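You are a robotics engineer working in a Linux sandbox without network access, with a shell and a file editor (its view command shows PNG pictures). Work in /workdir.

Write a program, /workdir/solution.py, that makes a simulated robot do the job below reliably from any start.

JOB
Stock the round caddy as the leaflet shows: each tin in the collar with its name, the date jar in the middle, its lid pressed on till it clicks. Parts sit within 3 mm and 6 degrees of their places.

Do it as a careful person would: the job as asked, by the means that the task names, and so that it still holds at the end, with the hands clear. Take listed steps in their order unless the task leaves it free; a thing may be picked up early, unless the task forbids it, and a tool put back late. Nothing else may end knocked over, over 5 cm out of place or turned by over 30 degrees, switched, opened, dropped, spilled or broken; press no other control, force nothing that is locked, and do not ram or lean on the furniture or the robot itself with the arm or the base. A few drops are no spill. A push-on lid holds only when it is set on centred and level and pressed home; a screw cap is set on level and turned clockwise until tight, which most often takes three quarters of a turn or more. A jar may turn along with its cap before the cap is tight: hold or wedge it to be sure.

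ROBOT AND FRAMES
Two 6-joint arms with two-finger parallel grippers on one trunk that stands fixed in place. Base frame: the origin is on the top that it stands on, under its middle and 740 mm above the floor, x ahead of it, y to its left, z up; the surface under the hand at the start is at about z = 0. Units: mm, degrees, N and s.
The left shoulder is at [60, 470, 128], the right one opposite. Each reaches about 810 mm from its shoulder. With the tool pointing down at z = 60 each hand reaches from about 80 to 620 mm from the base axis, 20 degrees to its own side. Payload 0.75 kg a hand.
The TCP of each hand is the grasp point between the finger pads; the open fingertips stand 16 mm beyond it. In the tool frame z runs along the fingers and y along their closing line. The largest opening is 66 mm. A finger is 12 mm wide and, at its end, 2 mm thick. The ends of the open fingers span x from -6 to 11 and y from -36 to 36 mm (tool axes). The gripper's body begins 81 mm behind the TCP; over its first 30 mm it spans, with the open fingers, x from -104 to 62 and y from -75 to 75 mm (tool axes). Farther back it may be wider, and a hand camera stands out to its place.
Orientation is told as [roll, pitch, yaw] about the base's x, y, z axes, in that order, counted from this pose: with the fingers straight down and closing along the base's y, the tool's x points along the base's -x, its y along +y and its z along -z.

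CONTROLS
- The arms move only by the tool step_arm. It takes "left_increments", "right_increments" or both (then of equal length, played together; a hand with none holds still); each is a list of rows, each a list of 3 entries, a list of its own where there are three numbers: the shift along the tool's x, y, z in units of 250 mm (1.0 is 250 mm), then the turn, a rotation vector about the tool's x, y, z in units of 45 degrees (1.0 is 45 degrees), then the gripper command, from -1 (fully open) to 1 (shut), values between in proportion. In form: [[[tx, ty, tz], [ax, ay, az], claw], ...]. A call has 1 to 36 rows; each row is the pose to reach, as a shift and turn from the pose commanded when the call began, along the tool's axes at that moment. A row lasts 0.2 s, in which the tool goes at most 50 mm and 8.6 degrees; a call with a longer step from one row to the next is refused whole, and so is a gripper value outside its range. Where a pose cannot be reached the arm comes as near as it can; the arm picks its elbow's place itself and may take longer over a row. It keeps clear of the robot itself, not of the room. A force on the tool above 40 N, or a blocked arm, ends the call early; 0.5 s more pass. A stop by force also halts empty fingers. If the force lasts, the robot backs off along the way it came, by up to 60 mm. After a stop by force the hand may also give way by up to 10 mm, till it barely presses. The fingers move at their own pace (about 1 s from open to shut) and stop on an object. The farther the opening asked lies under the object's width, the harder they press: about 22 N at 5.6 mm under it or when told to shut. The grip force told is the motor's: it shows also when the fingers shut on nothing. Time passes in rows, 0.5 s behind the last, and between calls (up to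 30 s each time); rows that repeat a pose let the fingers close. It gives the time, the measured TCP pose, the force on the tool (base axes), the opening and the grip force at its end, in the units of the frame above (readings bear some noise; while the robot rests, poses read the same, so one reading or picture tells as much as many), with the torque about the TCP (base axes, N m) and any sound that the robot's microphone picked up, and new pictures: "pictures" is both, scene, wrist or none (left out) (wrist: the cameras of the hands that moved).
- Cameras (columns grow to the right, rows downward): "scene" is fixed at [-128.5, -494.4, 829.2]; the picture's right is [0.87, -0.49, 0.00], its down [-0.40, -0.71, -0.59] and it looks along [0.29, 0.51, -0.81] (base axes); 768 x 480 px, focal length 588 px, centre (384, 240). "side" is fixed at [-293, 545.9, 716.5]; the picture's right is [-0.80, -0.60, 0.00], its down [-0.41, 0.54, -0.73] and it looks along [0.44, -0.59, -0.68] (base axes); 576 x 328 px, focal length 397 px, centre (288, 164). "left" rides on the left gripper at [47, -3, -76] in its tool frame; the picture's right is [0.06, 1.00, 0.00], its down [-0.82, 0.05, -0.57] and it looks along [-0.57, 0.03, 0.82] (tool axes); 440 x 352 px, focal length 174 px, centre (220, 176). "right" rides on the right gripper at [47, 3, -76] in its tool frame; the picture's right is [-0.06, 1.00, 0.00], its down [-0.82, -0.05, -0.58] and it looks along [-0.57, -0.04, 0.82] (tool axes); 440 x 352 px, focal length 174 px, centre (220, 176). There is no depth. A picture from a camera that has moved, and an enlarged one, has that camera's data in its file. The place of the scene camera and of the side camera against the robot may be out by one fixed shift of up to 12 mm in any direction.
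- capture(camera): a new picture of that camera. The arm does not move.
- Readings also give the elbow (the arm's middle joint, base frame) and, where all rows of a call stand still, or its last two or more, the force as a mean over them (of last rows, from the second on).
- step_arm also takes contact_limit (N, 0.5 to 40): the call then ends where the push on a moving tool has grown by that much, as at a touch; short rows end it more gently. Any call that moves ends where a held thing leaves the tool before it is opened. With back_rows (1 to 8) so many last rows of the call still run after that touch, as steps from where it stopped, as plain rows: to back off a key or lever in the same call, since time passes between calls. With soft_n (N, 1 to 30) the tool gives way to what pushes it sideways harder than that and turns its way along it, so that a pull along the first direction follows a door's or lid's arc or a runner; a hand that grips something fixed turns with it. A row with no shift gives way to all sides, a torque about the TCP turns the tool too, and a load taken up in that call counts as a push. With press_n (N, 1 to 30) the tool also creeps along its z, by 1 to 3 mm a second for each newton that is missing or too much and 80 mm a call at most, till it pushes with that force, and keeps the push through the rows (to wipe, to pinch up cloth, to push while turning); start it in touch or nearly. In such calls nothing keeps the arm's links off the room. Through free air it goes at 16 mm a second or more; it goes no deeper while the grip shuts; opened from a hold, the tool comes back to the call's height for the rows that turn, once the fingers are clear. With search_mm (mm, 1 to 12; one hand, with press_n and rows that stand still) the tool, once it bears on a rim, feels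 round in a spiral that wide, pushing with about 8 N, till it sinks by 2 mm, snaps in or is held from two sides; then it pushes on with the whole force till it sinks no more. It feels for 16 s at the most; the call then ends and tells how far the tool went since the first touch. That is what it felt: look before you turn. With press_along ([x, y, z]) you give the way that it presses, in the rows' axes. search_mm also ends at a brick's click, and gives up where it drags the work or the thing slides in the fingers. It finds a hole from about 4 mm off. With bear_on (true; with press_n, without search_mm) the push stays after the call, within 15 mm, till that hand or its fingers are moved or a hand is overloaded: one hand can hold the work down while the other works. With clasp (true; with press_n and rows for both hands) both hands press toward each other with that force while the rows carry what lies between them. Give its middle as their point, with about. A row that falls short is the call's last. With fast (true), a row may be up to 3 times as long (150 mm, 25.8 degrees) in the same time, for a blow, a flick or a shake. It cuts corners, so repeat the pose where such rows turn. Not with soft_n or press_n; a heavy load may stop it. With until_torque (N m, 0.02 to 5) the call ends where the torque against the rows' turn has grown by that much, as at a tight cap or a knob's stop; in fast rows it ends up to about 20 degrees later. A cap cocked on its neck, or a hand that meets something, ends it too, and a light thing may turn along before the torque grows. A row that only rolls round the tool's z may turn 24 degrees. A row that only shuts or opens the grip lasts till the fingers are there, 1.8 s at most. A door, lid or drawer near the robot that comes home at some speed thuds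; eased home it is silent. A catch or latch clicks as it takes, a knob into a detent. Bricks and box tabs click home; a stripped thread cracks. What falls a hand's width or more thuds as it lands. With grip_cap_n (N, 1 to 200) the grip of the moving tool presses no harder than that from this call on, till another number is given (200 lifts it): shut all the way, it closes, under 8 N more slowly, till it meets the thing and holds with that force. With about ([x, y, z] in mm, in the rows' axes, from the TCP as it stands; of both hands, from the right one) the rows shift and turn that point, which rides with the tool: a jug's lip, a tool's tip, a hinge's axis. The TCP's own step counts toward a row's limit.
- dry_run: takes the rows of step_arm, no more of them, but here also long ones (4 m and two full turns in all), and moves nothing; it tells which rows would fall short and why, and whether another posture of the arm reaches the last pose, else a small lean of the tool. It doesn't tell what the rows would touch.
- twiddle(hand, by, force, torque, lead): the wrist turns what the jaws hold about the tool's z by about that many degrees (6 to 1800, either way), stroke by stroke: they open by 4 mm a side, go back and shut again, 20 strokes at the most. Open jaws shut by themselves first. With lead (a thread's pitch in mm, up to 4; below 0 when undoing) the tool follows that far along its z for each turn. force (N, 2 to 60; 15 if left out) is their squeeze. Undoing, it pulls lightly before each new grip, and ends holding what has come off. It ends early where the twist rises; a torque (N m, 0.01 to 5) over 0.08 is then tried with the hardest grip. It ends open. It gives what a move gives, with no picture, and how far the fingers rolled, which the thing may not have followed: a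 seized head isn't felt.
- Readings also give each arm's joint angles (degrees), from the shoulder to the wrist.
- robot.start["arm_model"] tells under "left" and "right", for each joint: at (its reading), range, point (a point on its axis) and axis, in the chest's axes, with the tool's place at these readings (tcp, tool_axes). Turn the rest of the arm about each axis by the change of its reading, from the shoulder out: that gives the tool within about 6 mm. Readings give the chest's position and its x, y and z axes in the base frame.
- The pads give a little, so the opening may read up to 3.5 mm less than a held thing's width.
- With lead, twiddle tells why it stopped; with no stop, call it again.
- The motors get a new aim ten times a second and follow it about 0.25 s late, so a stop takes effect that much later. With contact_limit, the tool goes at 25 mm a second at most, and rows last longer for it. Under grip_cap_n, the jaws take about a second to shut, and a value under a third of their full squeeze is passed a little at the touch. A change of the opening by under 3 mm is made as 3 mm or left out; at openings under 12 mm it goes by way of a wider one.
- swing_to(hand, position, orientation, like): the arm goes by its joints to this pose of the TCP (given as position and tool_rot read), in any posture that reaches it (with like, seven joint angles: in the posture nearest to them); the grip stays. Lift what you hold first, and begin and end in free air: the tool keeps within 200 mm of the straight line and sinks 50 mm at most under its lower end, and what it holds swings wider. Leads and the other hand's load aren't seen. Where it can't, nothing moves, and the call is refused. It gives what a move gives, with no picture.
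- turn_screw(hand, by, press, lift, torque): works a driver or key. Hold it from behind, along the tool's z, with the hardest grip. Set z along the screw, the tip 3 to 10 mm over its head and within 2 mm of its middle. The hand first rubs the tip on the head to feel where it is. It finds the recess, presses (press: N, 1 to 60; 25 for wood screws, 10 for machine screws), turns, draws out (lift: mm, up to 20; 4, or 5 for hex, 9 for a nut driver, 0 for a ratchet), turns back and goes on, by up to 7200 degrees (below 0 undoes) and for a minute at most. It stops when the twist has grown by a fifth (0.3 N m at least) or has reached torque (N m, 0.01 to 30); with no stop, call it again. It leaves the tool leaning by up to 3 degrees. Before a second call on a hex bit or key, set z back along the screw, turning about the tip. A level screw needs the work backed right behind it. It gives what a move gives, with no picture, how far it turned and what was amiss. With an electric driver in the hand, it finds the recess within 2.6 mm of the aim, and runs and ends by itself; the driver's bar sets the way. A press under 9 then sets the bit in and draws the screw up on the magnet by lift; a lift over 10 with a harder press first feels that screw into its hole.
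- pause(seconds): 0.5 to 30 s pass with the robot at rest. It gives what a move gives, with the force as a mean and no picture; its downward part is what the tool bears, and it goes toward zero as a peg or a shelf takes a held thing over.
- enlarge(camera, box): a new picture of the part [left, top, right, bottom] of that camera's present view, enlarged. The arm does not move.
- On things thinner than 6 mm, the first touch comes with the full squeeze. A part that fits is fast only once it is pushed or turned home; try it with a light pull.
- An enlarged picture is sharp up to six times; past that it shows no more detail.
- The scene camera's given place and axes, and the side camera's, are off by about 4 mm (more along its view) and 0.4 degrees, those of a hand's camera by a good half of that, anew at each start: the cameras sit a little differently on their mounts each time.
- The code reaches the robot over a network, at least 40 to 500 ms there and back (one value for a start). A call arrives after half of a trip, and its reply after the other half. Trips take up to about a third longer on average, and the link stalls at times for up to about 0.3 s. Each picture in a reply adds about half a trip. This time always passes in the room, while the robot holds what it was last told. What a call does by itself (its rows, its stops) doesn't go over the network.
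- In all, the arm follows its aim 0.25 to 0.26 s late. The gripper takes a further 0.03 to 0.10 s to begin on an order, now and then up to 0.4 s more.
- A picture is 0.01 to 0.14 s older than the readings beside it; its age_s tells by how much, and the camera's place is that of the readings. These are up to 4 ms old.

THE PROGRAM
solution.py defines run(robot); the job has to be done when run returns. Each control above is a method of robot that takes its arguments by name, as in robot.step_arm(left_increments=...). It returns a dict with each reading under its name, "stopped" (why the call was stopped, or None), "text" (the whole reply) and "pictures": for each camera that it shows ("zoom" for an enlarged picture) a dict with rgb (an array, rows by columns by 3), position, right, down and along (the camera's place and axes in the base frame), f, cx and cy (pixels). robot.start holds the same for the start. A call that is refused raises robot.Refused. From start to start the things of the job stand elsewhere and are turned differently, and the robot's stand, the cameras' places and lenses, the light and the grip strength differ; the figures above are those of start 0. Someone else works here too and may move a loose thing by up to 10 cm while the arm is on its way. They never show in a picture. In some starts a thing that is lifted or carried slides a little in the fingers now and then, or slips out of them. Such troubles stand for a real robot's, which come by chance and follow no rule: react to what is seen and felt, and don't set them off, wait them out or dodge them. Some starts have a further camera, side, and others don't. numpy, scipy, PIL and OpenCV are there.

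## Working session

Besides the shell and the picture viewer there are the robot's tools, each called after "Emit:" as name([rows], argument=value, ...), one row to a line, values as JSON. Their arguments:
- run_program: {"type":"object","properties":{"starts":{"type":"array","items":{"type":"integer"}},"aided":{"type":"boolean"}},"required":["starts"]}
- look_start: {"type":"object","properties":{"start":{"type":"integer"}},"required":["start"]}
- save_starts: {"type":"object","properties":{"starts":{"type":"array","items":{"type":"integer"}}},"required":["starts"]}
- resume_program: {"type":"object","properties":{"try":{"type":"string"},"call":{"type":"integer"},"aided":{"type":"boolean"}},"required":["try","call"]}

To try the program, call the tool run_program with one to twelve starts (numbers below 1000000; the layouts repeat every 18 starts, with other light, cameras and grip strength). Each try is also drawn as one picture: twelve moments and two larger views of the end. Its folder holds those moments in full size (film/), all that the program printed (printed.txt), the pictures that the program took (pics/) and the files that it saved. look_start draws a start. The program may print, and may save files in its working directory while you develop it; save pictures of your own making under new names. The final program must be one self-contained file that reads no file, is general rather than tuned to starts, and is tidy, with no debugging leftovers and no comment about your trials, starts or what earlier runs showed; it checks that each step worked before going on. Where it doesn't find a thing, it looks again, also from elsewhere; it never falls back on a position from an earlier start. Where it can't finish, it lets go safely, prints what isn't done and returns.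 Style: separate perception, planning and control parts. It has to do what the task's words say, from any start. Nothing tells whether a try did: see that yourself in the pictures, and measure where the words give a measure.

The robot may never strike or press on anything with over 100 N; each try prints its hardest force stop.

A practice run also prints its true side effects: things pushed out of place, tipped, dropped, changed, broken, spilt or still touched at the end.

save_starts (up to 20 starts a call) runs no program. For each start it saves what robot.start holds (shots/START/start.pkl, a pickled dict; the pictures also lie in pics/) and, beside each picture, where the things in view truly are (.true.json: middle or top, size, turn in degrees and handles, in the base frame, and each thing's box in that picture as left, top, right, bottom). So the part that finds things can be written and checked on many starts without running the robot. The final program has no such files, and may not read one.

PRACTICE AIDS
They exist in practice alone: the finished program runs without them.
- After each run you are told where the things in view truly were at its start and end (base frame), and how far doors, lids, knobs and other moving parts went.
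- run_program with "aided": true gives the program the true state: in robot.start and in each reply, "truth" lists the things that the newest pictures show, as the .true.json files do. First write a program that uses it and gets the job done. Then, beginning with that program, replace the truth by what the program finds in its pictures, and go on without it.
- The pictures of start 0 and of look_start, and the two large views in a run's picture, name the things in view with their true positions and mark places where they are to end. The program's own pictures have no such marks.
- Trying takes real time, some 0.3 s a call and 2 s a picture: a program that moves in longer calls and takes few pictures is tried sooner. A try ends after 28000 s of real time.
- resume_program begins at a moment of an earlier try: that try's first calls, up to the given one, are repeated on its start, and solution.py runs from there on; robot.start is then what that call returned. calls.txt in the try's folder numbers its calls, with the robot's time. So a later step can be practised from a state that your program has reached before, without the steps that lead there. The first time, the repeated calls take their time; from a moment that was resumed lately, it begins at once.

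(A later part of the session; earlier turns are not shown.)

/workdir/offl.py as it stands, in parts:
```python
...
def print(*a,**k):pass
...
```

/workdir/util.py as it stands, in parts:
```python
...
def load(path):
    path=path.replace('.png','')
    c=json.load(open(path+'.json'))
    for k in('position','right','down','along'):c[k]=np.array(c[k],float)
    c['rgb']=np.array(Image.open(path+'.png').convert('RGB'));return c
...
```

```bash
cd /workdir; cat src/30_kin.py src/34_plan.py
```

```text
# ======================================================================================
# Planning: the arms' kinematics and their calibration
# ======================================================================================

def told_pose(reply, side):
    turn = Rotation.from_euler("xyz", reply[side + "_tool_rot"], degrees=True).as_matrix()
    return Pose(turn @ TOOL_DOWN, reply[side + "_position"])


class Chain:
    """One arm: waist, shoulder, elbow and a wrist whose three axes meet."""

    def __init__(self, start, side):
        model = start["arm_model"][side]
        points, joints = np.array(model["point"], float), [0, 1, 3, 4, 5, 6]
        self.shoulder = np.array(start["chest position"], float) + points[1]
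        self.upper, self.fore = norm(points[3] - points[1]), norm(points[5] - points[3])
        self.hand = norm(np.array(model["tcp"]) - points[5])
        out = np.cross(model["axis"][1], UP)
        self.crook = np.arctan2((points[3] - points[1]) @ out, (points[3] - points[1])[2]) - model["at"][1] * DEG
        self.low, self.high = np.array(model["range"], float)[joints].T * DEG

    def forward(self, q):
        waist = rot_z(q[0])
        fore = waist @ rot_y(q[1] + q[2])
        tool = fore @ rot_z(q[3]) @ rot_y(q[4]) @ rot_z(q[5])
        elbow = self.shoulder + self.upper * waist @ rot_y(q[1] + self.crook)[:, 2]
        return Pose(tool, elbow + self.fore * fore[:, 2] + self.hand * tool[:, 2])

    def stretch(self, pose):
        """The wrist's distance from the shoulder as a share of the straight arm."""
        return norm(pose.p - self.hand * pose.axis - self.shoulder) / (self.upper + self.fore)

    def inverse(self, pose):
        """Joint angles with the elbow up; a pose that is too far gives the straight arm."""
        wrist = pose.p - self.hand * pose.axis - self.shoulder
        bend = np.arccos(np.clip((wrist @ wrist - self.upper ** 2 - self.fore ** 2)
                                 / (2 * self.upper * self.fore), -1, 1))
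        waist = np.arctan2(wrist[1], wrist[0])
        upper = (np.arctan2(np.hypot(wrist[0], wrist[1]), wrist[2])
                 - np.arctan2(self.fore * np.sin(bend), self.upper + self.fore * np.cos(bend)))
        m = (rot_z(waist) @ rot_y(upper + bend)).T @ pose.R
        return np.array([waist, upper - self.crook, bend + self.crook, np.arctan2(m[1, 2], m[0, 2]),
                         np.arccos(np.clip(m[2, 2], -1, 1)), np.arctan2(m[2, 1], -m[2, 0])])

    def levers(self, q):
        """How hard gravity bears on each joint, as a share of the most it can."""
        fore = np.sin(q[1] + q[2])
        tool = -self.forward(q).axis @ heading(q[0])
        return np.array([0, 0.55 * np.sin(q[1] + self.crook) + 0.45 * fore - 0.1 * tool,
                         fore - 0.25 * tool, 0, -tool, 0])


@dataclass
class Shot:
    side: str
    q: np.ndarray
    opening: float
    picture: dict


class Calibration:
    """A Kalman filter for each arm's joint offsets and camera mount, and for the caddy's place.

    Every fit of the caddy in a hand's picture tells where that camera truly is.
    """
    ARM_SPREAD = np.r_[np.array([0.7, 1, 1, 3.5, 3.5, 3.5]) * DEG, [0.25 * DEG] * 3, [2.0] * 3]
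    CADDY = slice(24, 27)

    def __init__(self, chains, mounts):
        self.chains, self.mounts = chains, mounts
        self.casts = {side: np.zeros(3) for side in chains}
        self.slots = {side: slice(12 * k, 12 * k + 12) for k, side in enumerate(chains)}
        self.state = np.zeros(27)
        self.covariance = np.diag(np.r_[self.ARM_SPREAD, self.ARM_SPREAD, 1, 1, 1] ** 2)

    def offsets(self, side):
        return self.state[self.slots[side]][:6]

    def mount(self, side, state=None):
        own = (self.state if state is None else state)[self.slots[side]]
        return self.mounts[side].turned(rot_vec(own[6:9])).shifted(own[9:])

    def camera(self, side, q, state=None):
        offsets = (self.state if state is None else state)[self.slots[side]][:6]
        return self.chains[side].forward(q + offsets) @ self.mount(side, state)

    def view(self, shot, from_tool=False):
        """The shot at its calibrated place, in the base's or the tool's frame, with the fingers masked."""
        tool = self.chains[shot.side].forward(shot.q + self.offsets(shot.side))
        frame = tool.inverse() if from_tool else Pose()
        view = View(shot.picture, frame @ self.camera(shot.side, shot.q), self.casts[shot.side])
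        for side in (-1, 1):
            view.cover((frame @ tool).to_world(finger_points(side, shot.opening)))
        return view

    def caddy(self, state=None):
        x, y, yaw = (self.state if state is None else state)[self.CADDY]
        return Pose(rot_z(yaw), (x, y, 0))

    def reset_caddy(self, pose):
        self.state[self.CADDY] = pose.p[0], pose.p[1], pose.yaw
        self.covariance[self.CADDY, :] = self.covariance[:, self.CADDY] = 0
        self.loosen_caddy(25, 8 * DEG)

    def turn_caddy(self, angle):
        self.state[self.CADDY] += 0, 0, angle

    def loosen_caddy(self, shift, turn):
        self.covariance[self.CADDY, self.CADDY] += np.diag([shift, shift, turn]) ** 2

    def update(self, misfit, noise):
        state, nudges = self.state.copy(), 1e-5 * np.eye(len(self.state))
        for _ in range(3):
            error = misfit(state)
            slopes = np.array([misfit(state + nudge) - error for nudge in nudges]).T / 1e-5
            gain = self.covariance @ slopes.T @ np.linalg.inv(slopes @ self.covariance @ slopes.T + noise)
            state = self.state - gain @ (error + slopes @ (self.state - state))
        self.state, self.covariance = state, self.covariance - gain @ slopes @ self.covariance

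    def learn(self, shot, camera, fit):
        """Takes in a fit of the caddy that was made with the camera believed at 'camera'."""
        seen = camera.inverse() @ fit.pose
        self.update(lambda state: (self.camera(shot.side, shot.q, state) @ seen).minus(self.caddy(state)),
                    3 * fit.covariance + np.diag(spread(0.15, 0.15, 0.5, 0.5) ** 2))

    def learn_fingers(self, shots):
        """Takes in where one hand's shots show the middle between its fingers."""
        side, mount = shots[0].side, self.mount(shots[0].side)
        fit = refine([View(shot.picture, mount) for shot in shots], FingerGap(shots[0].opening), Pose(),
                     np.r_[[1 * DEG] * 3, 2, 3, 2], (5, 3, 2, 1.2, 0.8))
        if fit.support > 0.5:
            seen = mount.to_local(fit.pose.p)
            self.update(lambda state: self.mount(side, state).to_world(seen)[1:2], np.eye(1) * 0.25 ** 2)


def arm_frame(chain, pose):
    """A tool pose as its arm sees it: bearing, radius, height, lean (two numbers) and spin."""
    offset = pose.p - chain.shoulder
    bearing = np.arctan2(offset[1], offset[0])
    turn = rot_z(-bearing) @ pose.R
    lean = swing(-UP, turn[:, 2])
    spin = TOOL_DOWN @ lean.T @ turn
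    return np.r_[bearing, np.hypot(offset[0], offset[1]), pose.p[2], vec_of(lean)[:2],
                 np.arctan2(spin[1, 0], spin[0, 0])]


def from_arm_frame(chain, values):
    bearing, radius, height, lean_x, lean_y, spin = values
    return Pose(rot_z(bearing) @ rot_vec([lean_x, lean_y, 0]) @ TOOL_DOWN @ rot_z(spin),
                chain.shoulder * [1, 1, 0] + radius * heading(bearing) + height * UP)


# ======================================================================================
# Planning: clearance, grasps and routes
# ======================================================================================

FARTHEST = 0.972  # of the straight arm; beyond it the joints' friction reads as a large force
LOOK_BACK, NEAR_BACK = 75.0, 34.0
IMPOSSIBLE = 1000.0


class Room:
    """What is known to stand where."""

    def __init__(self, chains, calibration):
        self.calibration = calibration
        self.bare_spots = np.zeros((0, 3))
        self.parts = {}      # name: pose
        self.seated = set()  # names of the parts that are in their places
        # The pole and the arms' feet, with the berth that the robot gives them; the leaflet joins them once found.
        self.fixed = [Cylinder(Pose(), 55.0, 0, 115), Cylinder(Pose(p=(-25, 0, 0)), 55.0, 0, 400)]
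        for chain in chains.values():
            foot = Pose(p=chain.shoulder * [1, 1, 0])
            self.fixed += [Cylinder(foot, radius, 0, high) for radius, high in ((114, 36), (104, 95), (95, 250))]

    @property
    def caddy(self):
        return self.calibration.caddy()

    def seat(self, name, caddy=None):
        """Where the part belongs."""
        return Pose(p=(caddy or self.caddy).to_world(SEATS[name].p))

    def mark_seated(self, name):
        self.seated.add(name)
        self.parts.pop(name, None)

    def other_parts(self, *but):
        """The solids of all parts but these."""
        return [solid for name in LEAFLET_ORDER if name not in but and (name in self.seated or name in self.parts)
                for solid in SHAPES[name].solids(self.seat(name) if name in self.seated else self.parts[name])]

    def solids(self, but=None):
        """All that stands in the way, except for one part."""
        plate = Cylinder(self.caddy, PLATE_RADIUS, 0, PLATE_TOP)
        collars = Cylinder(self.caddy, COLLAR_RING + 29, 0, COLLAR_TOP)
        return self.fixed + [plate, collars] + self.other_parts(but)


def clearances(solids, poses, body, floor=0.0):
    """For each pose (rows), how far the body's points stay from each of the solids and from the floor."""
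    points = np.array([pose.to_world(body) for pose in poses], np.float32)
    origins = np.array([pose.p for pose in poses])
    gaps = np.full((len(poses), len(solids)), np.inf)
    for column, solid in enumerate(solids):
        near = solid.distance(origins) < 190
        if near.any():
            gaps[near, column] = solid.distance(points[near]).min(1)
    return np.c_[gaps, points[..., 2].min(1) - floor]


def crowding(solids, poses, body, margin, floor=0.0):
    """For each pose, by how much the body's clearances fall short of the margin, all added up."""
    return np.maximum(margin - clearances(solids, poses, body, floor), 0).sum(1)


def within_reach(chain, pose, farthest=FARTHEST):
    """The pose, leaned outward if the arm is too short or the wrist cannot bend enough."""
    across = unit(np.cross(pose.p - chain.shoulder, UP))
    for lean in range(61):
        leaned = pose.turned(rot_vec(across * lean * DEG))
        if chain.stretch(leaned) <= farthest and chain.inverse(leaned)[4] < chain.high[4] - 6 * DEG:
            break
    return leaned


def nearest_side(chains, point):
    return min(chains, key=lambda side: norm(chains[side].shoulder - point))


def posture_cost(chain, pose, beyond):
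    """How awkward a pose is for an arm that also has to reach the pose beyond it."""
    q, spare = chain.inverse(pose), FARTHEST - max(chain.stretch(pose), chain.stretch(beyond))
    if spare < 0 or q[4] < 22 * DEG or abs(q[3]) > 75 * DEG or min(*(q - chain.low), *(chain.high - q)) < 9 * DEG:
        return IMPOSSIBLE
    return 35 * max(chain.stretch(pose) - 0.91, 0) + 500 * max(0.008 - spare, 0) + 0.3 * q[5] ** 2 + 0.5 * q[3] ** 2


def gap_cost(gaps):
    return np.where(gaps > -1, np.maximum(9 - gaps, 0) ** 2 / 8, IMPOSSIBLE)


def grasp_on(shape, tilt, back):
    """The tool's pose in the part's frame, tilted about the fingers' closing line and drawn back."""
    height = shape.height / 2 + (shape.grip_height - shape.height / 2) * np.clip(1.6 * np.cos(tilt), -1, 1)
    return backed(Pose(rot_y(tilt) @ TOOL_DOWN, height * UP), back)


def grasps(shape, part, target):
    """The (cost, grasp) pairs under which the tool points downward at both poses, cheapest first."""
    leans = np.array([part.lean, target.lean]) / DEG
    most = round(shape.most_tilt / DEG)
    options = [(((abs(tilt) - leans[1]) / 16) ** 2 + (tilt > 0) + back / 3, grasp_on(shape, tilt * DEG, back))
               for tilt in range(-most, most + 1, 10) if np.abs(abs(tilt) - leans).max() <= 56
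               for back in ((5, 12) if part.lean > FALLEN else (0,))]
    return sorted(options, key=lambda option: option[0])


def rests(shape, spot):
    """Ways to leave a part on a spot: upright, or on its side."""
    return [Pose(p=spot)] + [shape.resting(axis, spot, 0) for axis in around(6)]


def backed(pose, distance):
    return pose.shifted(-distance * pose.axis)


def tool_for(tool, hold, target):
    """The tool's pose, turned as little as may be, that has the held part at the target."""
    part = tool @ hold
    return tool.turned(swing(part.axis, target.axis), about=part.p).shifted(target.p - part.p)


def squared(hold):
    """A part's pose in the tool's frame, once the pads have centred it and turned it parallel to them."""
    level = np.array([1.0, 0.0, 1.0])
    return Pose(swing(hold.axis, hold.axis * level) @ hold.R, hold.p * level)


def open_for(shape):
    return min(shape.grip_width + 20, FULL_OPENING)


def loosened(shape):
    return shape.grip_width + 6


@dataclass
class Move:
    """One arm takes a part to a target, which is its seat or a spot to leave it for another grasp."""
    cost: float
    side: str = ""
    tool: Pose = None  # at the grasp
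    hold: Pose = None  # the part in the tool's frame
    target: Pose = None
    final: bool = False


class Planner:
    """Chooses the arm, the grasp and the hand's turn for a part."""
    DETOUR = 5.0  # the cost of setting a part down and taking it anew

    def __init__(self, chains, room):
        self.chains, self.room = chains, room
        self.shunned = []  # grasps that were begun and have not worked out

    def best_spin(self, chain, solids, part, grasp, opening, way_out):
        """The cheapest (cost, tool pose) of this grasp spun about the part, with the hand's way out."""
        poses = [Pose(part.R @ rot_z(spin * DEG), part.p) @ grasp for spin in np.arange(0, 360, 7.5)]
        costs = np.array([posture_cost(chain, pose, way_out(pose, 1)) for pose in poses])
        able = np.nonzero(costs < IMPOSSIBLE)[0]
        if len(able):
            path = [way_out(poses[k], share) for k in able for share in (0, 0.33, 0.67, 1, 1.8)]
            costs[able] += gap_cost(clearances(solids, path, hand_points(opening)).reshape(len(able), -1).min(1))
        for failed in self.shunned:
            if norm(failed.p - poses[0].p) < 25:
                costs[able] += [4.0 * (norm(poses[k].minus(failed)[:3]) < 18 * DEG) for k in able]
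        return costs.min(), poses[costs.argmin()]

    def best_pick(self, chain, solids, shape, part, grasp):
        return self.best_spin(chain, solids, part, grasp, open_for(shape),
                              lambda pose, share: backed(pose, 40 * share))

    def best_put(self, chain, solids, shape, target, grasp):
        return self.best_spin(chain, solids, target, grasp, loosened(shape),
                              lambda pose, share: pose.shifted(42 * share * UP))

    def best_move(self, solids, shape, part, target):
        best = Move(IMPOSSIBLE)
        for side, chain in self.chains.items():
            if max(norm((pose.p - chain.shoulder)[:2]) for pose in (part, target)) > 720:
                continue
            for cost, grasp in grasps(shape, part, target):
                if cost < best.cost:
                    pick_cost, tool = self.best_pick(chain, solids, shape, part, grasp)
                    if cost + pick_cost < best.cost:
                        cost += pick_cost + self.best_put(chain, solids, shape, target, grasp)[0]
                        best = min(best, Move(cost, side, tool, grasp.inverse(), target), key=lambda move: move.cost)
        return best

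    def plan_move(self, name):
        """Straight to the seat if that goes well, else by way of a bare spot; a fallen part is stood up there."""
        shape, part, seat = SHAPES[name], self.room.parts[name], self.room.seat(name)
        solids, fallen = self.room.solids(but=name), part.lean > FALLEN
        best = self.best_move(solids, shape, part, seat)
        best.cost, best.final = best.cost + 30 * fallen, True
        ends = [(self.chains[nearest_side(self.chains, end.p)], end.p) for end in (part, seat)]
        for spot in self.bare_spots(solids, ends) if best.cost > self.DETOUR + 1 else ():
            for rest in rests(shape, spot)[:None if fallen else 1]:
                move = self.best_move(solids, shape, part, rest)
                if move.cost + self.DETOUR < best.cost:
                    onward = self.best_move(solids, shape, rest, Pose(p=spot) if rest.lean > FALLEN else seat).cost
                    move.cost += self.DETOUR + (self.DETOUR + min(onward, 100) if rest.lean > FALLEN else onward)
                    best = min(best, move, key=lambda option: option.cost)
        if best.cost >= IMPOSSIBLE:
            raise Trouble(f"there is no way to take the {name}")
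        return best

    def plan_rest(self, chain, tool, shape, hold):
        """Where and how to leave a held part that cannot go to its seat as it is held."""
        solids = self.room.solids()
        options = [(self.best_put(chain, solids, shape, rest, hold.inverse())[0] + 50 * (rest.lean > FALLEN), rest)
                   for spot in self.bare_spots(solids, [(chain, tool.p)]) for rest in rests(shape, spot)]
        cost, rest = min(options, key=lambda option: option[0], default=(IMPOSSIBLE, None))
        if cost >= IMPOSSIBLE:
            raise Trouble("there is no bare spot within reach")
        return rest

    def bare_spots(self, solids, ends):
        """Roomy spots that lie near each of these (arm, place) pairs."""
        spots = self.room.bare_spots
        room = nearest(solids, spots + 15 * UP)
        costs = 6 * np.maximum(85 - room, 0) + np.where(room < 42, np.inf, 0)
        for chain, place in ends:
            costs += 3 * np.maximum(np.linalg.norm((spots - chain.shoulder)[:, :2], axis=1) - 480, 0)
            costs += 0.3 * np.linalg.norm(spots - place, axis=1)
        chosen = []
        while len(chosen) < 3 and np.isfinite(costs).any():
            chosen.append(spots[costs.argmin()])
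            costs[np.linalg.norm(spots - chosen[-1], axis=1) < 70] = np.inf
        return chosen


def low_course(chain, solids, start, goal, berth):
    """Level points from start to goal that give the pole a berth and go round high things rather than over them."""
    step = 12.0
    xs, ys = np.arange(0, 720, step), np.arange(-660, 660, step)
    cells = np.stack([*np.meshgrid(xs, ys), np.zeros((len(ys), len(xs)))], -1)
    away = np.linalg.norm((cells - chain.shoulder)[..., :2], axis=2)
    costs = 1 + 0.05 * np.max([0 * away, away - 560, 190 - away, berth - np.linalg.norm(cells, axis=2)], 0)
    for height in range(45, 200, 15):
        costs += 1.5 * (nearest(solids, cells + height * UP) < 52)
    index, costs = np.arange(costs.size).reshape(costs.shape), costs.ravel()
    inner = index[2:-2, 2:-2].ravel()
    links = [(np.hypot(dx, dy) * (costs[inner] + costs[inner + dy * len(xs) + dx]), inner, inner + dy * len(xs) + dx)
             for dx in range(-2, 3) for dy in range(-2, 3) if np.gcd(dx, dy) == 1]
    weights, tails, heads = map(np.concatenate, zip(*links))
    first, last = (np.linalg.norm((cells - end)[..., :2], axis=2).argmin() for end in (start, goal))
    before = dijkstra(sparse.csr_matrix((weights, (tails, heads)), (costs.size,) * 2), False, last, True)[1]
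    track = [before[first]]
    while track[-1] >= 0 and track[-1] != last:
        track.append(before[track[-1]])
    points = np.vstack([start, cells.reshape(-1, 3)[track[:-1]], goal]) * [1, 1, 0]
    points[1:-1] = (points[:-2] + points[1:-1] + points[2:]) / 3
    return points


def stepped(chain, start, goal, course, step_mm):
    """Values in the arm's frame from start to goal at even steps, along the level course if one is given."""
    ends = np.array([arm_frame(chain, start), arm_frame(chain, goal)])
    line = np.linspace(*ends, 2 if course is None else len(course))
    if course is not None:
        line[:, :2] = [arm_frame(chain, Pose(TOOL_DOWN, point))[:2] for point in course]
    change = np.abs(np.diff(line, axis=0))
    way = np.r_[0, np.cumsum(np.hypot(change[:, 0] * np.maximum(line[1:, 1], line[:-1, 1]), change[:, 1]) + 1e-6)]
    line[:, 2:] = ends[0, 2:] + np.outer(way / way[-1], ends[1, 2:] - ends[0, 2:])
    turn = np.abs(ends[1] - ends[0])
    count = int(max(way[-1] / step_mm, (norm(turn[3:5]) + change[:, 0].sum() + turn[5]) / (7 * DEG))) + 1
    return np.stack([np.interp(np.linspace(0, way[-1], count + 1), way, column) for column in line.T], 1)


def raised(chain, solids, line, body, margin):
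    """The line at the heights that keep the body clear, without short dips; and how much crowding is left."""
    rises, heights, left = np.arange(0, 200, 6.0), [], 0.0
    for values in line:
        poses = [within_reach(chain, from_arm_frame(chain, values).shifted(rise * UP)) for rise in rises]
        crowded = crowding(solids, poses, body, margin, BOARD_TOP)
        heights.append(values[2] + rises[(crowded <= 1.1 * crowded.min()).argmax()])
        left += crowded.min()
    heights = ndimage.grey_closing(ndimage.maximum_filter1d(heights, 3), 5, mode="nearest")
    return np.c_[line[:, :2], heights, line[:, 3:]], round(left / margin)


def roomiest_step(chain, solids, pose, body, length=42.0):
    """The pose one step from this one, level or upward, that leaves the body the most room."""
    ways = np.vstack([around(12), unit(around(8) + UP), UP])
    poses = [within_reach(chain, pose.shifted(length * way)) for way in ways]
    return poses[clearances(solids, poses, body, -np.inf).min(1).argmax()]


def plan_route(chain, solids, start, goal, body, loaded, margin=15.0, step_mm=24.0):
    """Poses from start to goal: straight up, across no higher than need be, and straight down."""
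    def line_along(course):
        return raised(chain, solids, stepped(chain, start, goal, course, step_mm), body, margin)

    def demerit(option):
        line, crowded = option
        return crowded, ((line[:, 2] / 60) ** 4).sum()

    best = line_along(None)
    for berth, anyway in ((170, loaded), (260, False)):
        if anyway or best[1]:
            best = min(best, line_along(low_course(chain, solids, start.p, goal.p, berth)), key=demerit)
    line = best[0]
    stops = [arm_frame(chain, start), *line, arm_frame(chain, goal)]
    path = []
    for a, b in zip(stops, stops[1:]):
        path += list(np.linspace(a, b, int(abs(b[2] - a[2]) / (0.7 * step_mm)) + 2)[1:])
    path[-1:] = [path[-1] + share * (path[-2] - path[-1]) for share in (0.4, 0.12, 0)]
    return [within_reach(chain, from_arm_frame(chain, values)) for values in path]
```

```bash
cd /workdir; cat src/40_arm.py src/50_rig.py
```

```text
# ======================================================================================
# Control: moving a soft arm
# ======================================================================================

class Lag:
    """Learns by how much each joint stays off its command: a sag, and friction against its motion."""
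    SCATTER = np.array([0.05, 0.12, 0.15, 0.12, 0.1, 0.12]) * DEG

    def __init__(self):
        # For each joint: sag, sag per gravity lever, friction, friction per gravity lever.
        self.terms = np.array([[0, 0, 0.16, 0], [0, 1.2, 0.5, 0.8], [0, 0, 0.4, 0],
                               [0, 0, 0.08, 0], [0, 0, 0.2, 0], [0, 0, 0.14, 0]]) * DEG
        doubt = np.array([[0.1, 0, 0.04, 0], [0.5, 0.6, 0.3, 0.3], [0.3, 0.3, 0.12, 0.05],
                          [0.15, 0, 0.05, 0], [0.2, 0.2, 0.06, 0.03], [0.15, 0, 0.05, 0]]) * DEG
        self.covariance = np.array([np.diag(row ** 2) for row in doubt])

    @staticmethod
    def factors(levers, ways):
        return np.stack([np.ones(6), levers, -ways, -ways * np.abs(levers)], 1)

    def expected(self, levers, ways):
        return (self.terms * self.factors(levers, ways)).sum(1)

    def learn(self, levers, ways, lag, joints, travel):
        drift = 0.3 + 1.0 * min(travel, 1.0)
        for j in np.nonzero(joints)[0]:
            row, covariance = self.factors(levers, ways)[j], self.covariance[j]
            covariance += np.diag([1, 0, 0.1, 0]) ** 2 * (drift * self.SCATTER[j]) ** 2
            gain = covariance @ row / (row @ covariance @ row + self.SCATTER[j] ** 2)
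            self.terms[j] += gain * np.clip(lag[j] - row @ self.terms[j], -1.2 * DEG, 1.2 * DEG)
            covariance -= np.outer(gain, row @ covariance)


class Arm:
    """Drives one arm to true poses: joint offsets, sag and friction are made up for in the commands."""
    ROW_MM, ROW_TURN, MAX_ROWS = 46.0, 8.0 * DEG, 36
    HELD_UP_MM = 16.0

    def __init__(self, robot, side, chain, calibration):
        self.robot, self.side, self.chain, self.calibration = robot, side, chain, calibration
        self.lag = Lag()
        self.claw = -1.0
        self.sounds = []
        self.take_in(robot.start)
        self.command = told_pose(robot.start, side)

    def take_in(self, reply):
        self.reply = reply
        self.q = self.chain.inverse(told_pose(reply, self.side))
        self.opening = float(reply[self.side + "_gripper_width"])
        if reply.get("heard"):
            self.sounds.append(str(reply["heard"]))

    @property
    def pose(self):
        return self.chain.forward(self.q + self.calibration.offsets(self.side))

    def joints_for(self, pose):
        return self.chain.inverse(pose) - self.calibration.offsets(self.side)

    def aim(self, q, ways):
        """The command under which the joints come to q when they move these ways (0: at rest)."""
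        return q - self.lag.expected(self.chain.levers(q), ways)

    def swing_to(self, pose):
        """Goes to a pose by the robot's own absolute move, which also makes the command known again."""
        command = self.chain.forward(self.aim(self.joints_for(pose), np.zeros(6)))
        angles = Rotation.from_matrix(command.R @ TOOL_DOWN).as_euler("xyz", degrees=True)
        self.command = command
        self.call(self.robot.swing_to, hand=self.side, position=command.p.tolist(), orientation=angles.tolist())

    def play(self, commands, **options):
        """Plays commanded poses, one row each."""
        for first in range(0, len(commands), self.MAX_ROWS):
            batch = commands[first:first + self.MAX_ROWS]
            steps = [self.command.inverse() @ pose for pose in batch]
            rows = [[(s.p / 250).tolist(), (vec_of(s.R) / (45 * DEG)).tolist(), self.claw] for s in steps]
            self.command = batch[-1]
            self.call(self.robot.step_arm, **{self.side + "_increments": rows}, **options)

    def call(self, control, **arguments):
        """Calls on the robot; a call that is refused, stopped or falls short is a trouble."""
        try:
            self.take_in(control(**arguments))
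            fault = self.reply["stopped"] or "out of reach" * ("out of reach" in self.reply["text"])
        except self.robot.Refused as refusal:
            fault = f"refused: {refusal}"
        if fault:
            self.command = told_pose(self.reply, self.side)
            raise Trouble(f"the {self.side} arm did not finish its move ({fault})")

    def send(self, aims):
        """Plays joint commands, one row each unless they lie too far apart."""
        commands = [self.command]
        for aim in aims:
            last = commands[-1]
            step = self.chain.forward(aim).minus(last)
            count = int(max(norm(step[:3]) / self.ROW_TURN, norm(step[3:]) / self.ROW_MM)) + 1
            commands += [last.turned(rot_vec(step[:3] * k / count)).shifted(step[3:] * k / count)
                         for k in range(1, count + 1)]
        self.play(commands[1:])

    def follow(self, path, free=True):
        """Moves through true poses, a row each, and comes to rest with no friction bearing on the joints."""
        joints = [self.q] + [self.joints_for(pose) for pose in path]
        moving = np.abs(np.array(joints) - self.q).max(0) > 0.03 * DEG
        ways, turned_at, aims = np.zeros(6), self.q.copy(), []
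        for before, q in zip(joints, joints[1:]):
            ahead = moving * np.where(np.abs(q - before) > 1e-5, np.sign(q - before), ways)
            turned_at = np.where(ahead != ways, before, turned_at)
            ways = ahead
            if not aims:
                aims.append(self.aim(before, 0.9 * ways))
            aims.append(self.aim(q, ways))
        goal, driven = joints[-1], aims[-1]
        self.send(aims + [driven] * 3 + [self.aim(goal, 0 * ways)])
        if free:
            if norm((path[-1].p - self.pose.p) * [1, 1, 0.6]) > self.HELD_UP_MM:
                raise Trouble(f"something holds the {self.side} arm up")
            moved = (ways != 0) & (ways * (self.q - turned_at) > 0.08 * DEG)
            self.lag.learn(self.chain.levers(self.q), ways, self.q - driven, moved, np.abs(goal - joints[0]).max())

    def move_straight(self, goal, step_mm=8.0, free=True):
        start = self.pose
        step = goal.minus(start)
        count = int(max(norm(step[3:]) / step_mm, norm(step[:3]) / (min(0.5 * step_mm, 6) * DEG))) + 1
        self.follow([start.turned(rot_vec(step[:3] * k / count)).shifted(step[3:] * k / count)
                     for k in range(1, count + 1)], free)

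    def reach(self, goal, step_mm=8.0, within_mm=1.2):
        """Moves straight through free air, and again till the readings show the goal."""
        for _ in range(4):
            miss = goal.minus(self.pose)
            if norm(miss * [40, 40, 10, 1, 1, 0.5]) < within_mm:
                break
            self.move_straight(goal, step_mm)

    def jump_to(self, pose):
        """Goes to a near pose with no rows between, as the robot ends a call at any row close to its own body."""
        self.send([self.aim(self.joints_for(pose), np.zeros(6))] * 3)

    def relax(self):
        """Takes off whatever push the hand exerts, and leaves it where it is."""
        self.send([self.aim(self.q, np.zeros(6))] * 2)

    def press(self, most_n=33.0, step_mm=3.0):
        """Pushes straight down, harder step by step, till something snaps home."""
        for _ in range(24):
            if self.heard_snap or norm(self.reply[self.side + "_force"]) > most_n:
                break
            self.play([self.command.shifted(-step_mm * UP)] * 2)

    @property
    def heard_snap(self):
        return any(word in sound for sound in self.sounds for word in ("snap", "click"))

    def set_opening(self, opening):
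        claw = float(np.clip(1 - 2 * opening / FULL_OPENING, -1, 1))
        if claw != self.claw:
            self.claw = claw
            self.play([self.command] * 3)

    def shoot(self):
        """A picture from the hand's camera, with the readings that go with it."""
        self.play([self.command], pictures="wrist")
        return Shot(self.side, self.q, self.opening, self.reply["pictures"][self.side])


# ======================================================================================
# Control: both arms
# ======================================================================================

SIDES = {"left": -1, "right": 1}  # the way each arm's bearing counts toward the middle
PARKED = (-15, 230, 215)
NEAREST_RADIUS = 175


@dataclass
class Load:
    """A part in the fingers."""
    name: str
    move: Move
    taken: Pose  # the part in the tool's frame, as it was taken
    hold: Pose   # and as it was last seen
    troubles: int = 0

    @property
    def shape(self):
        return SHAPES[self.name]


class Rig:
    """Both arms, of which one works at a time while the other one is parked."""

    def __init__(self, robot):
        self.robot, start = robot, robot.start
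        self.chains = {side: Chain(start, side) for side in SIDES}
        mounts = {side: told_pose(start, side).inverse() @ camera_pose(start["pictures"][side]) for side in SIDES}
        self.calibration = Calibration(self.chains, mounts)
        self.arms = {side: Arm(robot, side, self.chains[side], self.calibration) for side in SIDES}
        self.room = Room(self.chains, self.calibration)
        self.arm = None
        self.load = None

    def station(self, bearing, radius, height, lean_x=0, lean_y=0, spin=0, extra_spin=0):
        """A pose for the working hand from its inward bearing, radius, height, lean and spin (degrees).

        It is drawn in toward the shoulder as far as it takes to be clear of things.
        """
        chain, turns = self.arm.chain, np.array([lean_x, lean_y, spin + extra_spin]) * DEG
        poses = [within_reach(chain, from_arm_frame(chain, [SIDES[self.arm.side] * bearing * DEG, out, height, *turns]))
                 for out in np.linspace(radius, NEAREST_RADIUS, 16)]
        crowded = crowding(self.room.solids(), poses, hand_points(FULL_OPENING), 20)
        return poses[(crowded <= 1.1 * crowded.min()).argmax()]

    def bearing_of(self, point):
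        """Inward bearing (degrees) and radius of a point, from the working arm's shoulder."""
        bearing, radius = arm_frame(self.arm.chain, Pose(TOOL_DOWN, point))[:2]
        return SIDES[self.arm.side] * bearing / DEG, radius

    @property
    def body(self):
        """Points on the working hand and its load; empty fingertips get some more room."""
        hand, load = hand_points(self.arm.opening), self.load
        return np.vstack([hand, load.hold.to_world(load.shape.skin) if load else hand[hand[:, 2] > 0] + [0, 0, 9]])

    def travel(self, goal):
        self.arm.follow(plan_route(self.arm.chain, self.room.solids(), self.arm.pose, goal, self.body, bool(self.load)))

    def rise(self, height, step_mm=6.0, free=True):
        self.arm.move_straight(within_reach(self.arm.chain, self.arm.pose.shifted(height * UP)), step_mm, free)

    def use(self, side):
        """Turns to the arm of this side, once the other one is out of its way."""
        if self.arm and self.arm.side != side:
            self.park()
        self.arm = self.arms[side]
        return self.arm

    def park(self):
        self.travel(self.station(*PARKED))

    def park_both(self):
        for self.arm in self.arms.values():
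            self.arm.swing_to(self.arm.pose.shifted(10 * UP))
            self.park()

    def note_released(self, pose):
        self.room.parts[self.load.name], self.load = pose, None

    def get_clear(self):
        """Frees the hand from where a move has failed, and notes whether its load is gone."""
        arm = self.arm
        if self.load and abs(arm.opening + 1.5 - self.load.shape.grip_width) > 6:
            self.note_released(arm.pose @ self.load.hold)
        if self.load:
            self.load.troubles += 1
        elif arm.opening > 10:
            arm.set_opening(max(arm.opening + 6, FULL_OPENING * (1 - arm.claw) / 2))
        clear = arm.pose.shifted(20 * UP) if self.load else backed(arm.pose, 40)
        try:
            arm.move_straight(within_reach(arm.chain, clear), free=False)
        except Trouble:
            arm.jump_to(roomiest_step(arm.chain, self.room.solids(), arm.pose, self.body))
        arm.swing_to(within_reach(arm.chain, arm.pose.shifted(8 * UP), 0.95))
        if not self.load:
            arm.set_opening(FULL_OPENING)
```

```bash
cd /workdir; cat src/54_job.py
```

```text
# ======================================================================================
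# Control: the job
# ======================================================================================

# Where a part is offered to its seat, one after the other, while it stays standing on the rim.
# x points to the arm's shoulder: a soft arm drifts a little outward as it goes down.
OFFERS = np.vstack([np.zeros(3), 1.5 * around(4), 3.0 * around(8)]) + [0.8, 0, 0]


class Job:
    """Picks each part up and seats it, and looks again after whatever did not work out."""
    TRIES, ROUNDS = 14, 2 * len(LEAFLET_ORDER)

    def __init__(self, robot):
        self.rig = Rig(robot)
        self.room, self.scout = self.rig.room, Scout(self.rig)
        self.planner = Planner(self.rig.chains, self.room)
        self.misfits = Counter()  # for each part, with how many grasps it has not gone into its seat
        self.lid_clicked = False
        self.upset = False        # whether the last step ended in a trouble
        self.unfinished = False   # whether a part was taken up and has not been seen to be put down

    # ---- picking up ----

    def approach(self, name):
        """Brings the open hand before the part, and plans anew if from there it is seen to lie otherwise."""
        for _ in range(3):
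            move, noted = self.planner.plan_move(name), self.room.parts[name]
            self.planner.shunned.append(move.tool)
            arm = self.rig.use(move.side)
            arm.set_opening(open_for(SHAPES[name]))
            self.rig.travel(within_reach(arm.chain, backed(move.tool, LOOK_BACK)))
            self.scout.confirm(name, 9)
            if angle_between(noted.axis, self.room.parts[name].axis) < 20 * DEG:
                return move
        raise Trouble(f"it is unclear how the {name} lies")

    def close_in(self, name, move):
        """Centres the open fingers just before the part; gives the pose for the grasp."""
        def grasp():
            return tool_for(move.tool, move.hold, self.room.parts[name])

        arm = self.rig.arm
        for _ in range(3):
            arm.reach(backed(grasp(), NEAR_BACK), within_mm=1.6)
            self.scout.confirm(name, 5)
            if angle_between(grasp().axis, move.tool.axis) > 30 * DEG:
                raise Trouble(f"it is unclear how the {name} lies")
            if norm(arm.pose.to_local(grasp().p)[:2] * [0.5, 1]) < 1.5:
                break
        return grasp()

    def pick_up(self, name):
        move = self.approach(name)
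        grasp, arm = self.close_in(name, move), self.rig.arm
        arm.move_straight(grasp, 5, free=False)
        if norm(arm.pose.p - grasp.p) > 7:
            raise Trouble(f"the fingers do not get round the {name}")
        arm.set_opening(0)
        if abs(arm.opening + 1.5 - SHAPES[name].grip_width) > 4:
            raise Trouble(f"the fingers did not shut on the {name}")
        self.planner.shunned.pop()
        hold = squared(arm.pose.inverse() @ self.room.parts.pop(name))
        self.rig.load, self.unfinished = Load(name, move, hold, hold), True
        self.rig.rise(18, 5)

    # ---- putting down ----

    def carry_to(self, target, height):
        arm, load = self.rig.arm, self.rig.load
        cost, tool = self.planner.best_put(arm.chain, self.room.solids(), load.shape, target, load.hold.inverse())
        if cost >= IMPOSSIBLE:
            raise Trouble(f"there is no way to put the {load.name} down")
        self.rig.travel(tool.shifted(height * UP))

    def line_up(self, offset):
        """Brings the held part upright to this offset from its seat; gives the seat."""
        arm, load = self.rig.arm, self.rig.load
        for _ in range(7):
            shot = arm.shoot()
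            self.scout.check_hold(shot)
            seat = self.room.seat(load.name, self.scout.check_caddy(shot, load.shape.solids(arm.pose @ load.hold)))
            part = arm.pose @ load.hold
            miss = part.p - seat.p - offset
            if norm(miss[:2]) < 0.8 and abs(miss[2]) < 2.5 and part.lean < 1.2 * DEG:
                break
            arm.reach(tool_for(arm.pose, load.hold, seat.shifted(offset)), 4, 0.6)
        return seat

    def lower_onto(self, target):
        """Lowers the held part till it stands; gives how far it stays over the target."""
        arm, hold = self.rig.arm, self.rig.load.hold
        arm.move_straight(tool_for(arm.pose, hold, target.shifted(-2 * UP)), 3, free=False)
        return (arm.pose @ hold).p[2] - target.p[2]

    def let_go(self, target):
        arm, shape = self.rig.arm, self.rig.load.shape
        arm.relax()
        self.rig.note_released(target)
        arm.set_opening(loosened(shape))
        self.rig.rise(42, 7)

    def set_aside(self, rest):
        arm, load = self.rig.arm, self.rig.load
        self.carry_to(rest, 16)
        arm.reach(tool_for(arm.pose, load.hold, rest.shifted(8 * UP)), 4)
        if self.lower_onto(rest) > 12:
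            raise Trouble(f"something is in the way of the {load.name}")
        self.let_go(rest)

    def unload(self):
        """Leaves the load on a bare spot or, if that keeps failing, lowers it onto whatever is under it."""
        arm, load, height = self.rig.arm, self.rig.load, np.inf
        if load.troubles < 5:
            return self.set_aside(self.planner.plan_rest(arm.chain, arm.pose, load.shape, load.hold))
        while arm.pose.p[2] < height - 3:
            height = arm.pose.p[2]
            self.rig.rise(-8, 4, free=False)
        self.let_go(arm.pose @ load.hold)

    def offer(self, offset, depth):
        """Lowers the load at this offset from its seat, and presses if it is the lid; gives whether it went home."""
        arm = self.rig.arm
        seat = self.line_up(offset + (depth + 6) * UP)
        arm.sounds.clear()
        home = self.lower_onto(seat.shifted(offset)) < 6
        if home and self.rig.load.name == LID:
            arm.press()
            home = self.lid_clicked = arm.heard_snap
        if not home:
            arm.relax()
            self.rig.rise(seat.p[2] + depth + 6 - (arm.pose @ self.rig.load.hold).p[2], 4, free=False)
        return home

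    def seat_load(self):
        name, arm = self.rig.load.name, self.rig.arm
        depth = LID_PLUG if name == LID else COLLAR_DEPTH
        self.carry_to(self.room.seat(name), depth + 16)
        inward = rot_z(arm.q[0] + np.pi)
        if not any(self.offer(inward @ offset, depth) for offset in OFFERS[:5 + 4 * self.misfits[name]]):
            self.misfits[name] += 1
            self.rig.load.troubles += 1
            raise Trouble(f"the {name} does not go down into its place")
        self.let_go(self.room.seat(name))
        self.scout.check_seated(name)
        self.room.mark_seated(name)

    # ---- the whole job ----

    @property
    def pending(self):
        return [name for name in LEAFLET_ORDER if name not in self.room.seated]

    def survey(self):
        self.rig.park_both()
        self.scout.get_bearings()

    def advance(self, name):
        """Takes a part one move farther: to its seat, or to a spot from which it can get there."""
        rig, room = self.rig, self.room
        if rig.load and rig.load.troubles > 1:
            self.unload()
        if not rig.load:
            if self.unfinished:
                self.scout.inspect(name)
            elif self.upset or name not in room.parts:
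                self.scout.find_again(name)
            self.unfinished = False
            if sits_at(SHAPES[name], room.parts[name], room.seat(name)) and (name != LID or self.lid_clicked):
                return room.mark_seated(name)
            self.pick_up(name)
        self.scout.check_hold(rig.arm.shoot())
        if rig.load.move.final:
            self.seat_load()
        else:
            self.set_aside(rig.load.move.target)
        self.unfinished = False

    def withdraw(self):
        if self.rig.load:
            self.unload()
        self.rig.park()

    def persist(self, step, done=lambda: True):
        """Repeats a step till it is done; after a trouble the hand is freed and looks from elsewhere."""
        for _ in range(self.TRIES):
            try:
                if self.upset:
                    self.rig.get_clear()
                    self.scout.change_viewpoints()
                step()
                self.upset = False
                if done():
                    return
            except Trouble as trouble:
                print(f"Looking again: {trouble}.")
                self.upset = True
        raise Trouble("trying again does not help")

    def stock(self, name):
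        self.persist(lambda: self.advance(name), lambda: name in self.room.seated)

    def carry_out(self):
        self.persist(self.survey)
        for _ in range(self.ROUNDS):
            self.stock(self.pending[0])
            if not self.pending:
                self.persist(self.scout.inspect)
            if not self.pending:
                return


def run(robot):
    job = Job(robot)
    for phase in (job.carry_out, lambda: job.persist(job.withdraw)):
        try:
            phase()
        except Trouble as trouble:
            print(f"Giving up: {trouble}.")
    print(f"Not done: {', '.join(job.pending)} not in place." if job.pending else "The caddy is stocked.")
```

```bash
cd /workdir; cat > t_96.py <<'E'
import pickle,numpy as np,cv2
d=pickle.load(open('runs/032_start96/shots.pkl','rb'))
S=d['shots']
ims=[S[k]['picture']['rgb'] for k in (67,70,71,72)]
im=np.vstack([np.hstack(ims[:2]),np.hstack(ims[2:])])
cv2.imwrite('v/n96.png',cv2.resize(im[...,::-1],None,fx=1.4,fy=1.4))
for k in range(66,73):
    t=S[k]['truth'];t=t['things'] if isinstance(t,dict) else t
    print(k,S[k]['side'],S[k]['opening'],[(x['name'],x['centre'],x['tilt']) for x in t if 'pump' in x['name'] or 'ghee' in x['name']])
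E
python3 t_96.py
```

```text
66 right 48.6 [('ghee tin', [222.0, 223.0, 33.0], 0), ('pumpkin seed tin', [381.0, 31.0, 61.0], 0)]
67 right 55.9 [('ghee tin', [222.0, 223.0, 33.0], 0), ('pumpkin seed tin', [381.0, 31.0, 43.0], 0)]
68 left 65.7 [('ghee tin', [222.0, 223.0, 33.0], 0), ('pumpkin seed tin', [381.0, 31.0, 43.0], 0)]
69 left 65.7 [('ghee tin', [222.0, 223.0, 33.0], 0), ('pumpkin seed tin', [381.0, 31.0, 43.0], 0)]
70 left 48.6 [('ghee tin', [221.0, 223.0, 51.0], 0), ('pumpkin seed tin', [381.0, 31.0, 43.0], 0)]
71 left 48.3 [('ghee tin', [371.0, -20.0, 56.0], 26), ('pumpkin seed tin', [349.0, 29.0, 57.0], 90)]
72 left 48.3 [('ghee tin', [370.0, -19.0, 59.0], 25), ('pumpkin seed tin', [348.0, 31.0, 58.0], 90)]
```

View /workdir/v/n96.png

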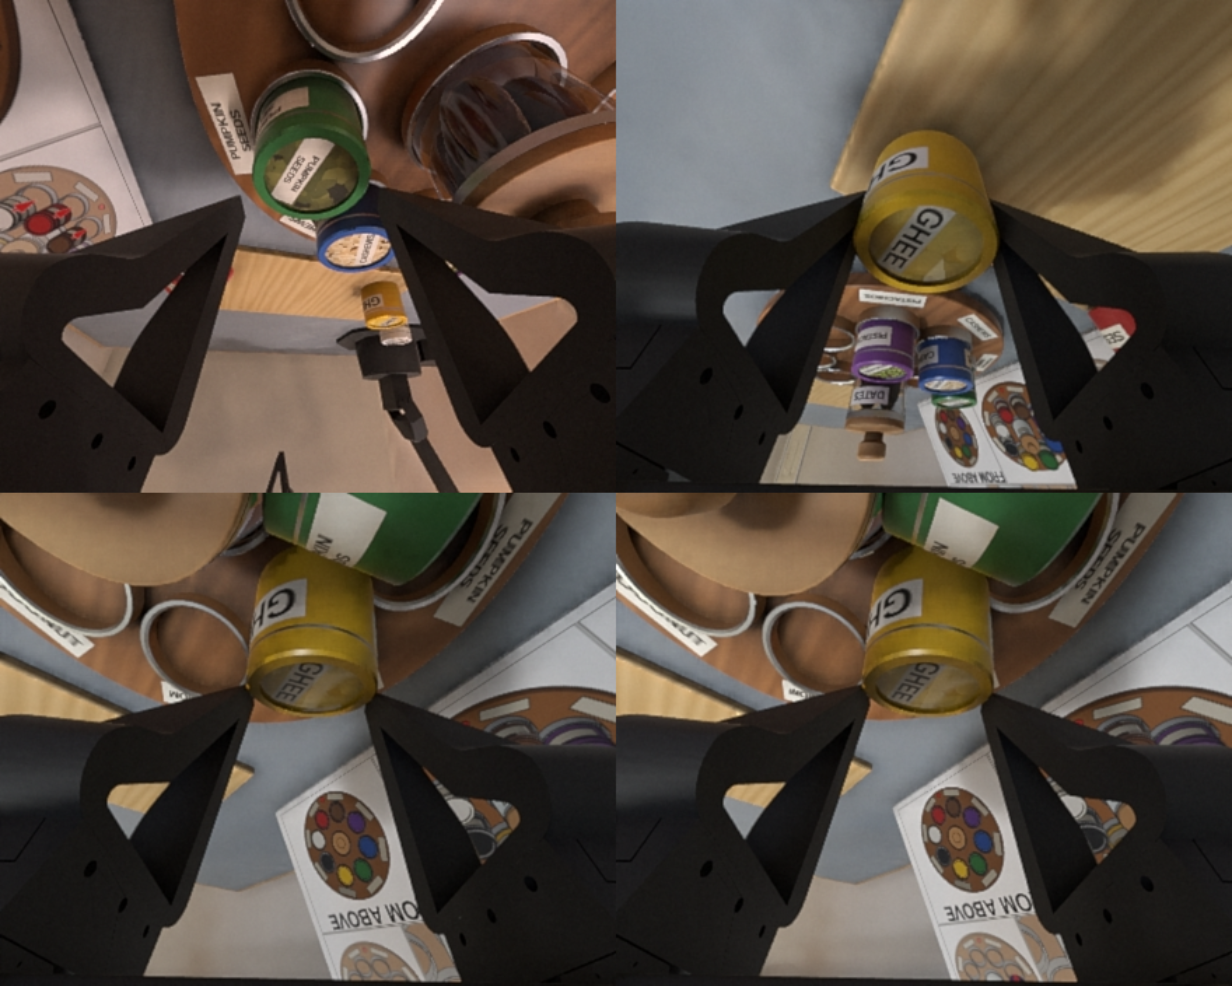

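```bash
cd /workdir; tail -n +120 dev_log.py; for f in dev_a.py dev_b.py dev_c.py dev_step.py; do echo "--- $f"; cat $f; done
```

```text
def _route(r,chain,solids,start,goal,body,loaded):
    if loaded:print('      route',len(r),' '.join('%d,%d,%d'%tuple(p.p) for p in r[::3]))
_wrap(globals(),'plan_route',_route)
--- dev_a.py
_run=run
def main(robot):
    _run(robot);snapshot(JOB[0],'end')
run=logged(main)
--- dev_b.py

# dev: full run; searches only take the pictures, and go on from the truth
def truth_pose(job,name):
    x=TRUE.get(name+' tin') or TRUE[name];c=TRUE['round caddy']
    return np.array(x['centre'])+(job.room.caddy.p-c['centre'])*[1,1,0],x['tilt']
def _search(sc,name):
    job=JOB[0];last=sc.room.parts.pop(name,None);sh=SHAPES[name]
    m,t=truth_pose(job,name);at=last.p if last else m
    sc.rig.use(nearest_side(sc.rig.chains,at));views=sc.views(sc.look_from(sc.stations_round(at)))
    m,t=truth_pose(job,name);snapshot(job,'searched');print('SEARCHED',name,'shot',len(SHOTS)-1,'true',m,t,'last',at)
    if t>40:raise RuntimeError('fallen')
    guess=Pose(p=m-sh.height/2*UP);f=sight(views,sh,[guess]+stances(sh,guess),5,least=0.01)
    sc.room.parts[name]=stood_up(sh,f.pose) if f and norm(f.middle-m)<8 else guess
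Scout.search=_search
Job.TRIES=6
_run=run
def main(robot):
    _run(robot);snapshot(JOB[0],'end')
run=logged(main)
--- dev_c.py
def main(robot):
    setup(robot,['late','late','tilt','tilt','tilt late','early'])
    job=Job(robot);job.persist(job.survey)
    for n in LEAFLET_ORDER[:2]:job.stock(n)
    for n in LEAFLET_ORDER[2:]:
        HELD[0]=n;snapshot(job,n)
        try:
            if n not in job.room.parts:job.scout.search(n)
            job.advance(n)
        except Trouble as t:
            print('T',t)
            try:
                job.rig.get_clear()
                if job.rig.load:job.stock(n);continue
                job.scout.searches.clear()
                last=job.room.parts.pop(n);job.rig.use(nearest_side(job.rig.chains,last.p))
                job.scout.look_from(job.scout.stations_round(last.p))
                m,t=truth_pose(job,n);snapshot(job,'searched');print('SEARCHED',n,'shot',len(SHOTS)-1,'true',m,t,'last',last.p)
                job.room.parts[n]=Pose(p=m-23*UP)
            except Trouble as t:print('TT',t)
    job.rig.park()
run=logged(main)
--- dev_step.py

import pickle
np.set_printoptions(precision=2,suppress=True,linewidth=200)
def run(robot):
    st=robot.start
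    chains={s:Chain(st,s) for s in('left','right')}
    mounts={s:told_pose(st,s).inverse()@camera_pose(st['pictures'][s]) for s in chains}
    cal=Calibration(chains,mounts);arms={s:Arm(robot,s,chains[s],cal) for s in chains}
    log=[]
    for a in arms.values():
        a.swing_to(a.pose.shifted(10*UP));a.follow(sweep(a.chain,[arm_frame(a.chain,a.pose),np.array([0,230,215,0,0,0.])]))
    rng=np.random.default_rng(0)
    for a in arms.values():
        s=-1 if a.side=='left' else 1
        for r,b,ly in((300,.6,0),(500,1,0),(570,1,-.35),(420,.8,0)):
            v=np.array([s*b,r,170,0,ly,rng.uniform(-1,1)]);a.follow(sweep(a.chain,[arm_frame(a.chain,a.pose),v]));g=from_arm_frame(a.chain,v)
            out=[a.pose.minus(g)]
            for k in range(9):
                g=g.shifted(rng.normal(size=3)*[1.5,1.5,.5] if k%3 else [0,0,-15]);q=a.q;a.move_straight(g,5)
                out.append(a.pose.minus(g));log.append((a.side,q,a.joints_for(g),a.q,a.lag.terms.copy()))
            out=np.array(out);print(a.side,r,'lat',np.hypot(out[:,3],out[:,4]).round(1),'z',out[:,5].round(1),'rot',(np.linalg.norm(out[:,:3],axis=1)/DEG).max().round(1))
        print((a.lag.terms/DEG).T)
        a.follow(sweep(a.chain,[arm_frame(a.chain,a.pose),np.array([0,230,215,0,0,0.])]))
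    pickle.dump(log,open('log.pkl','wb'))
```

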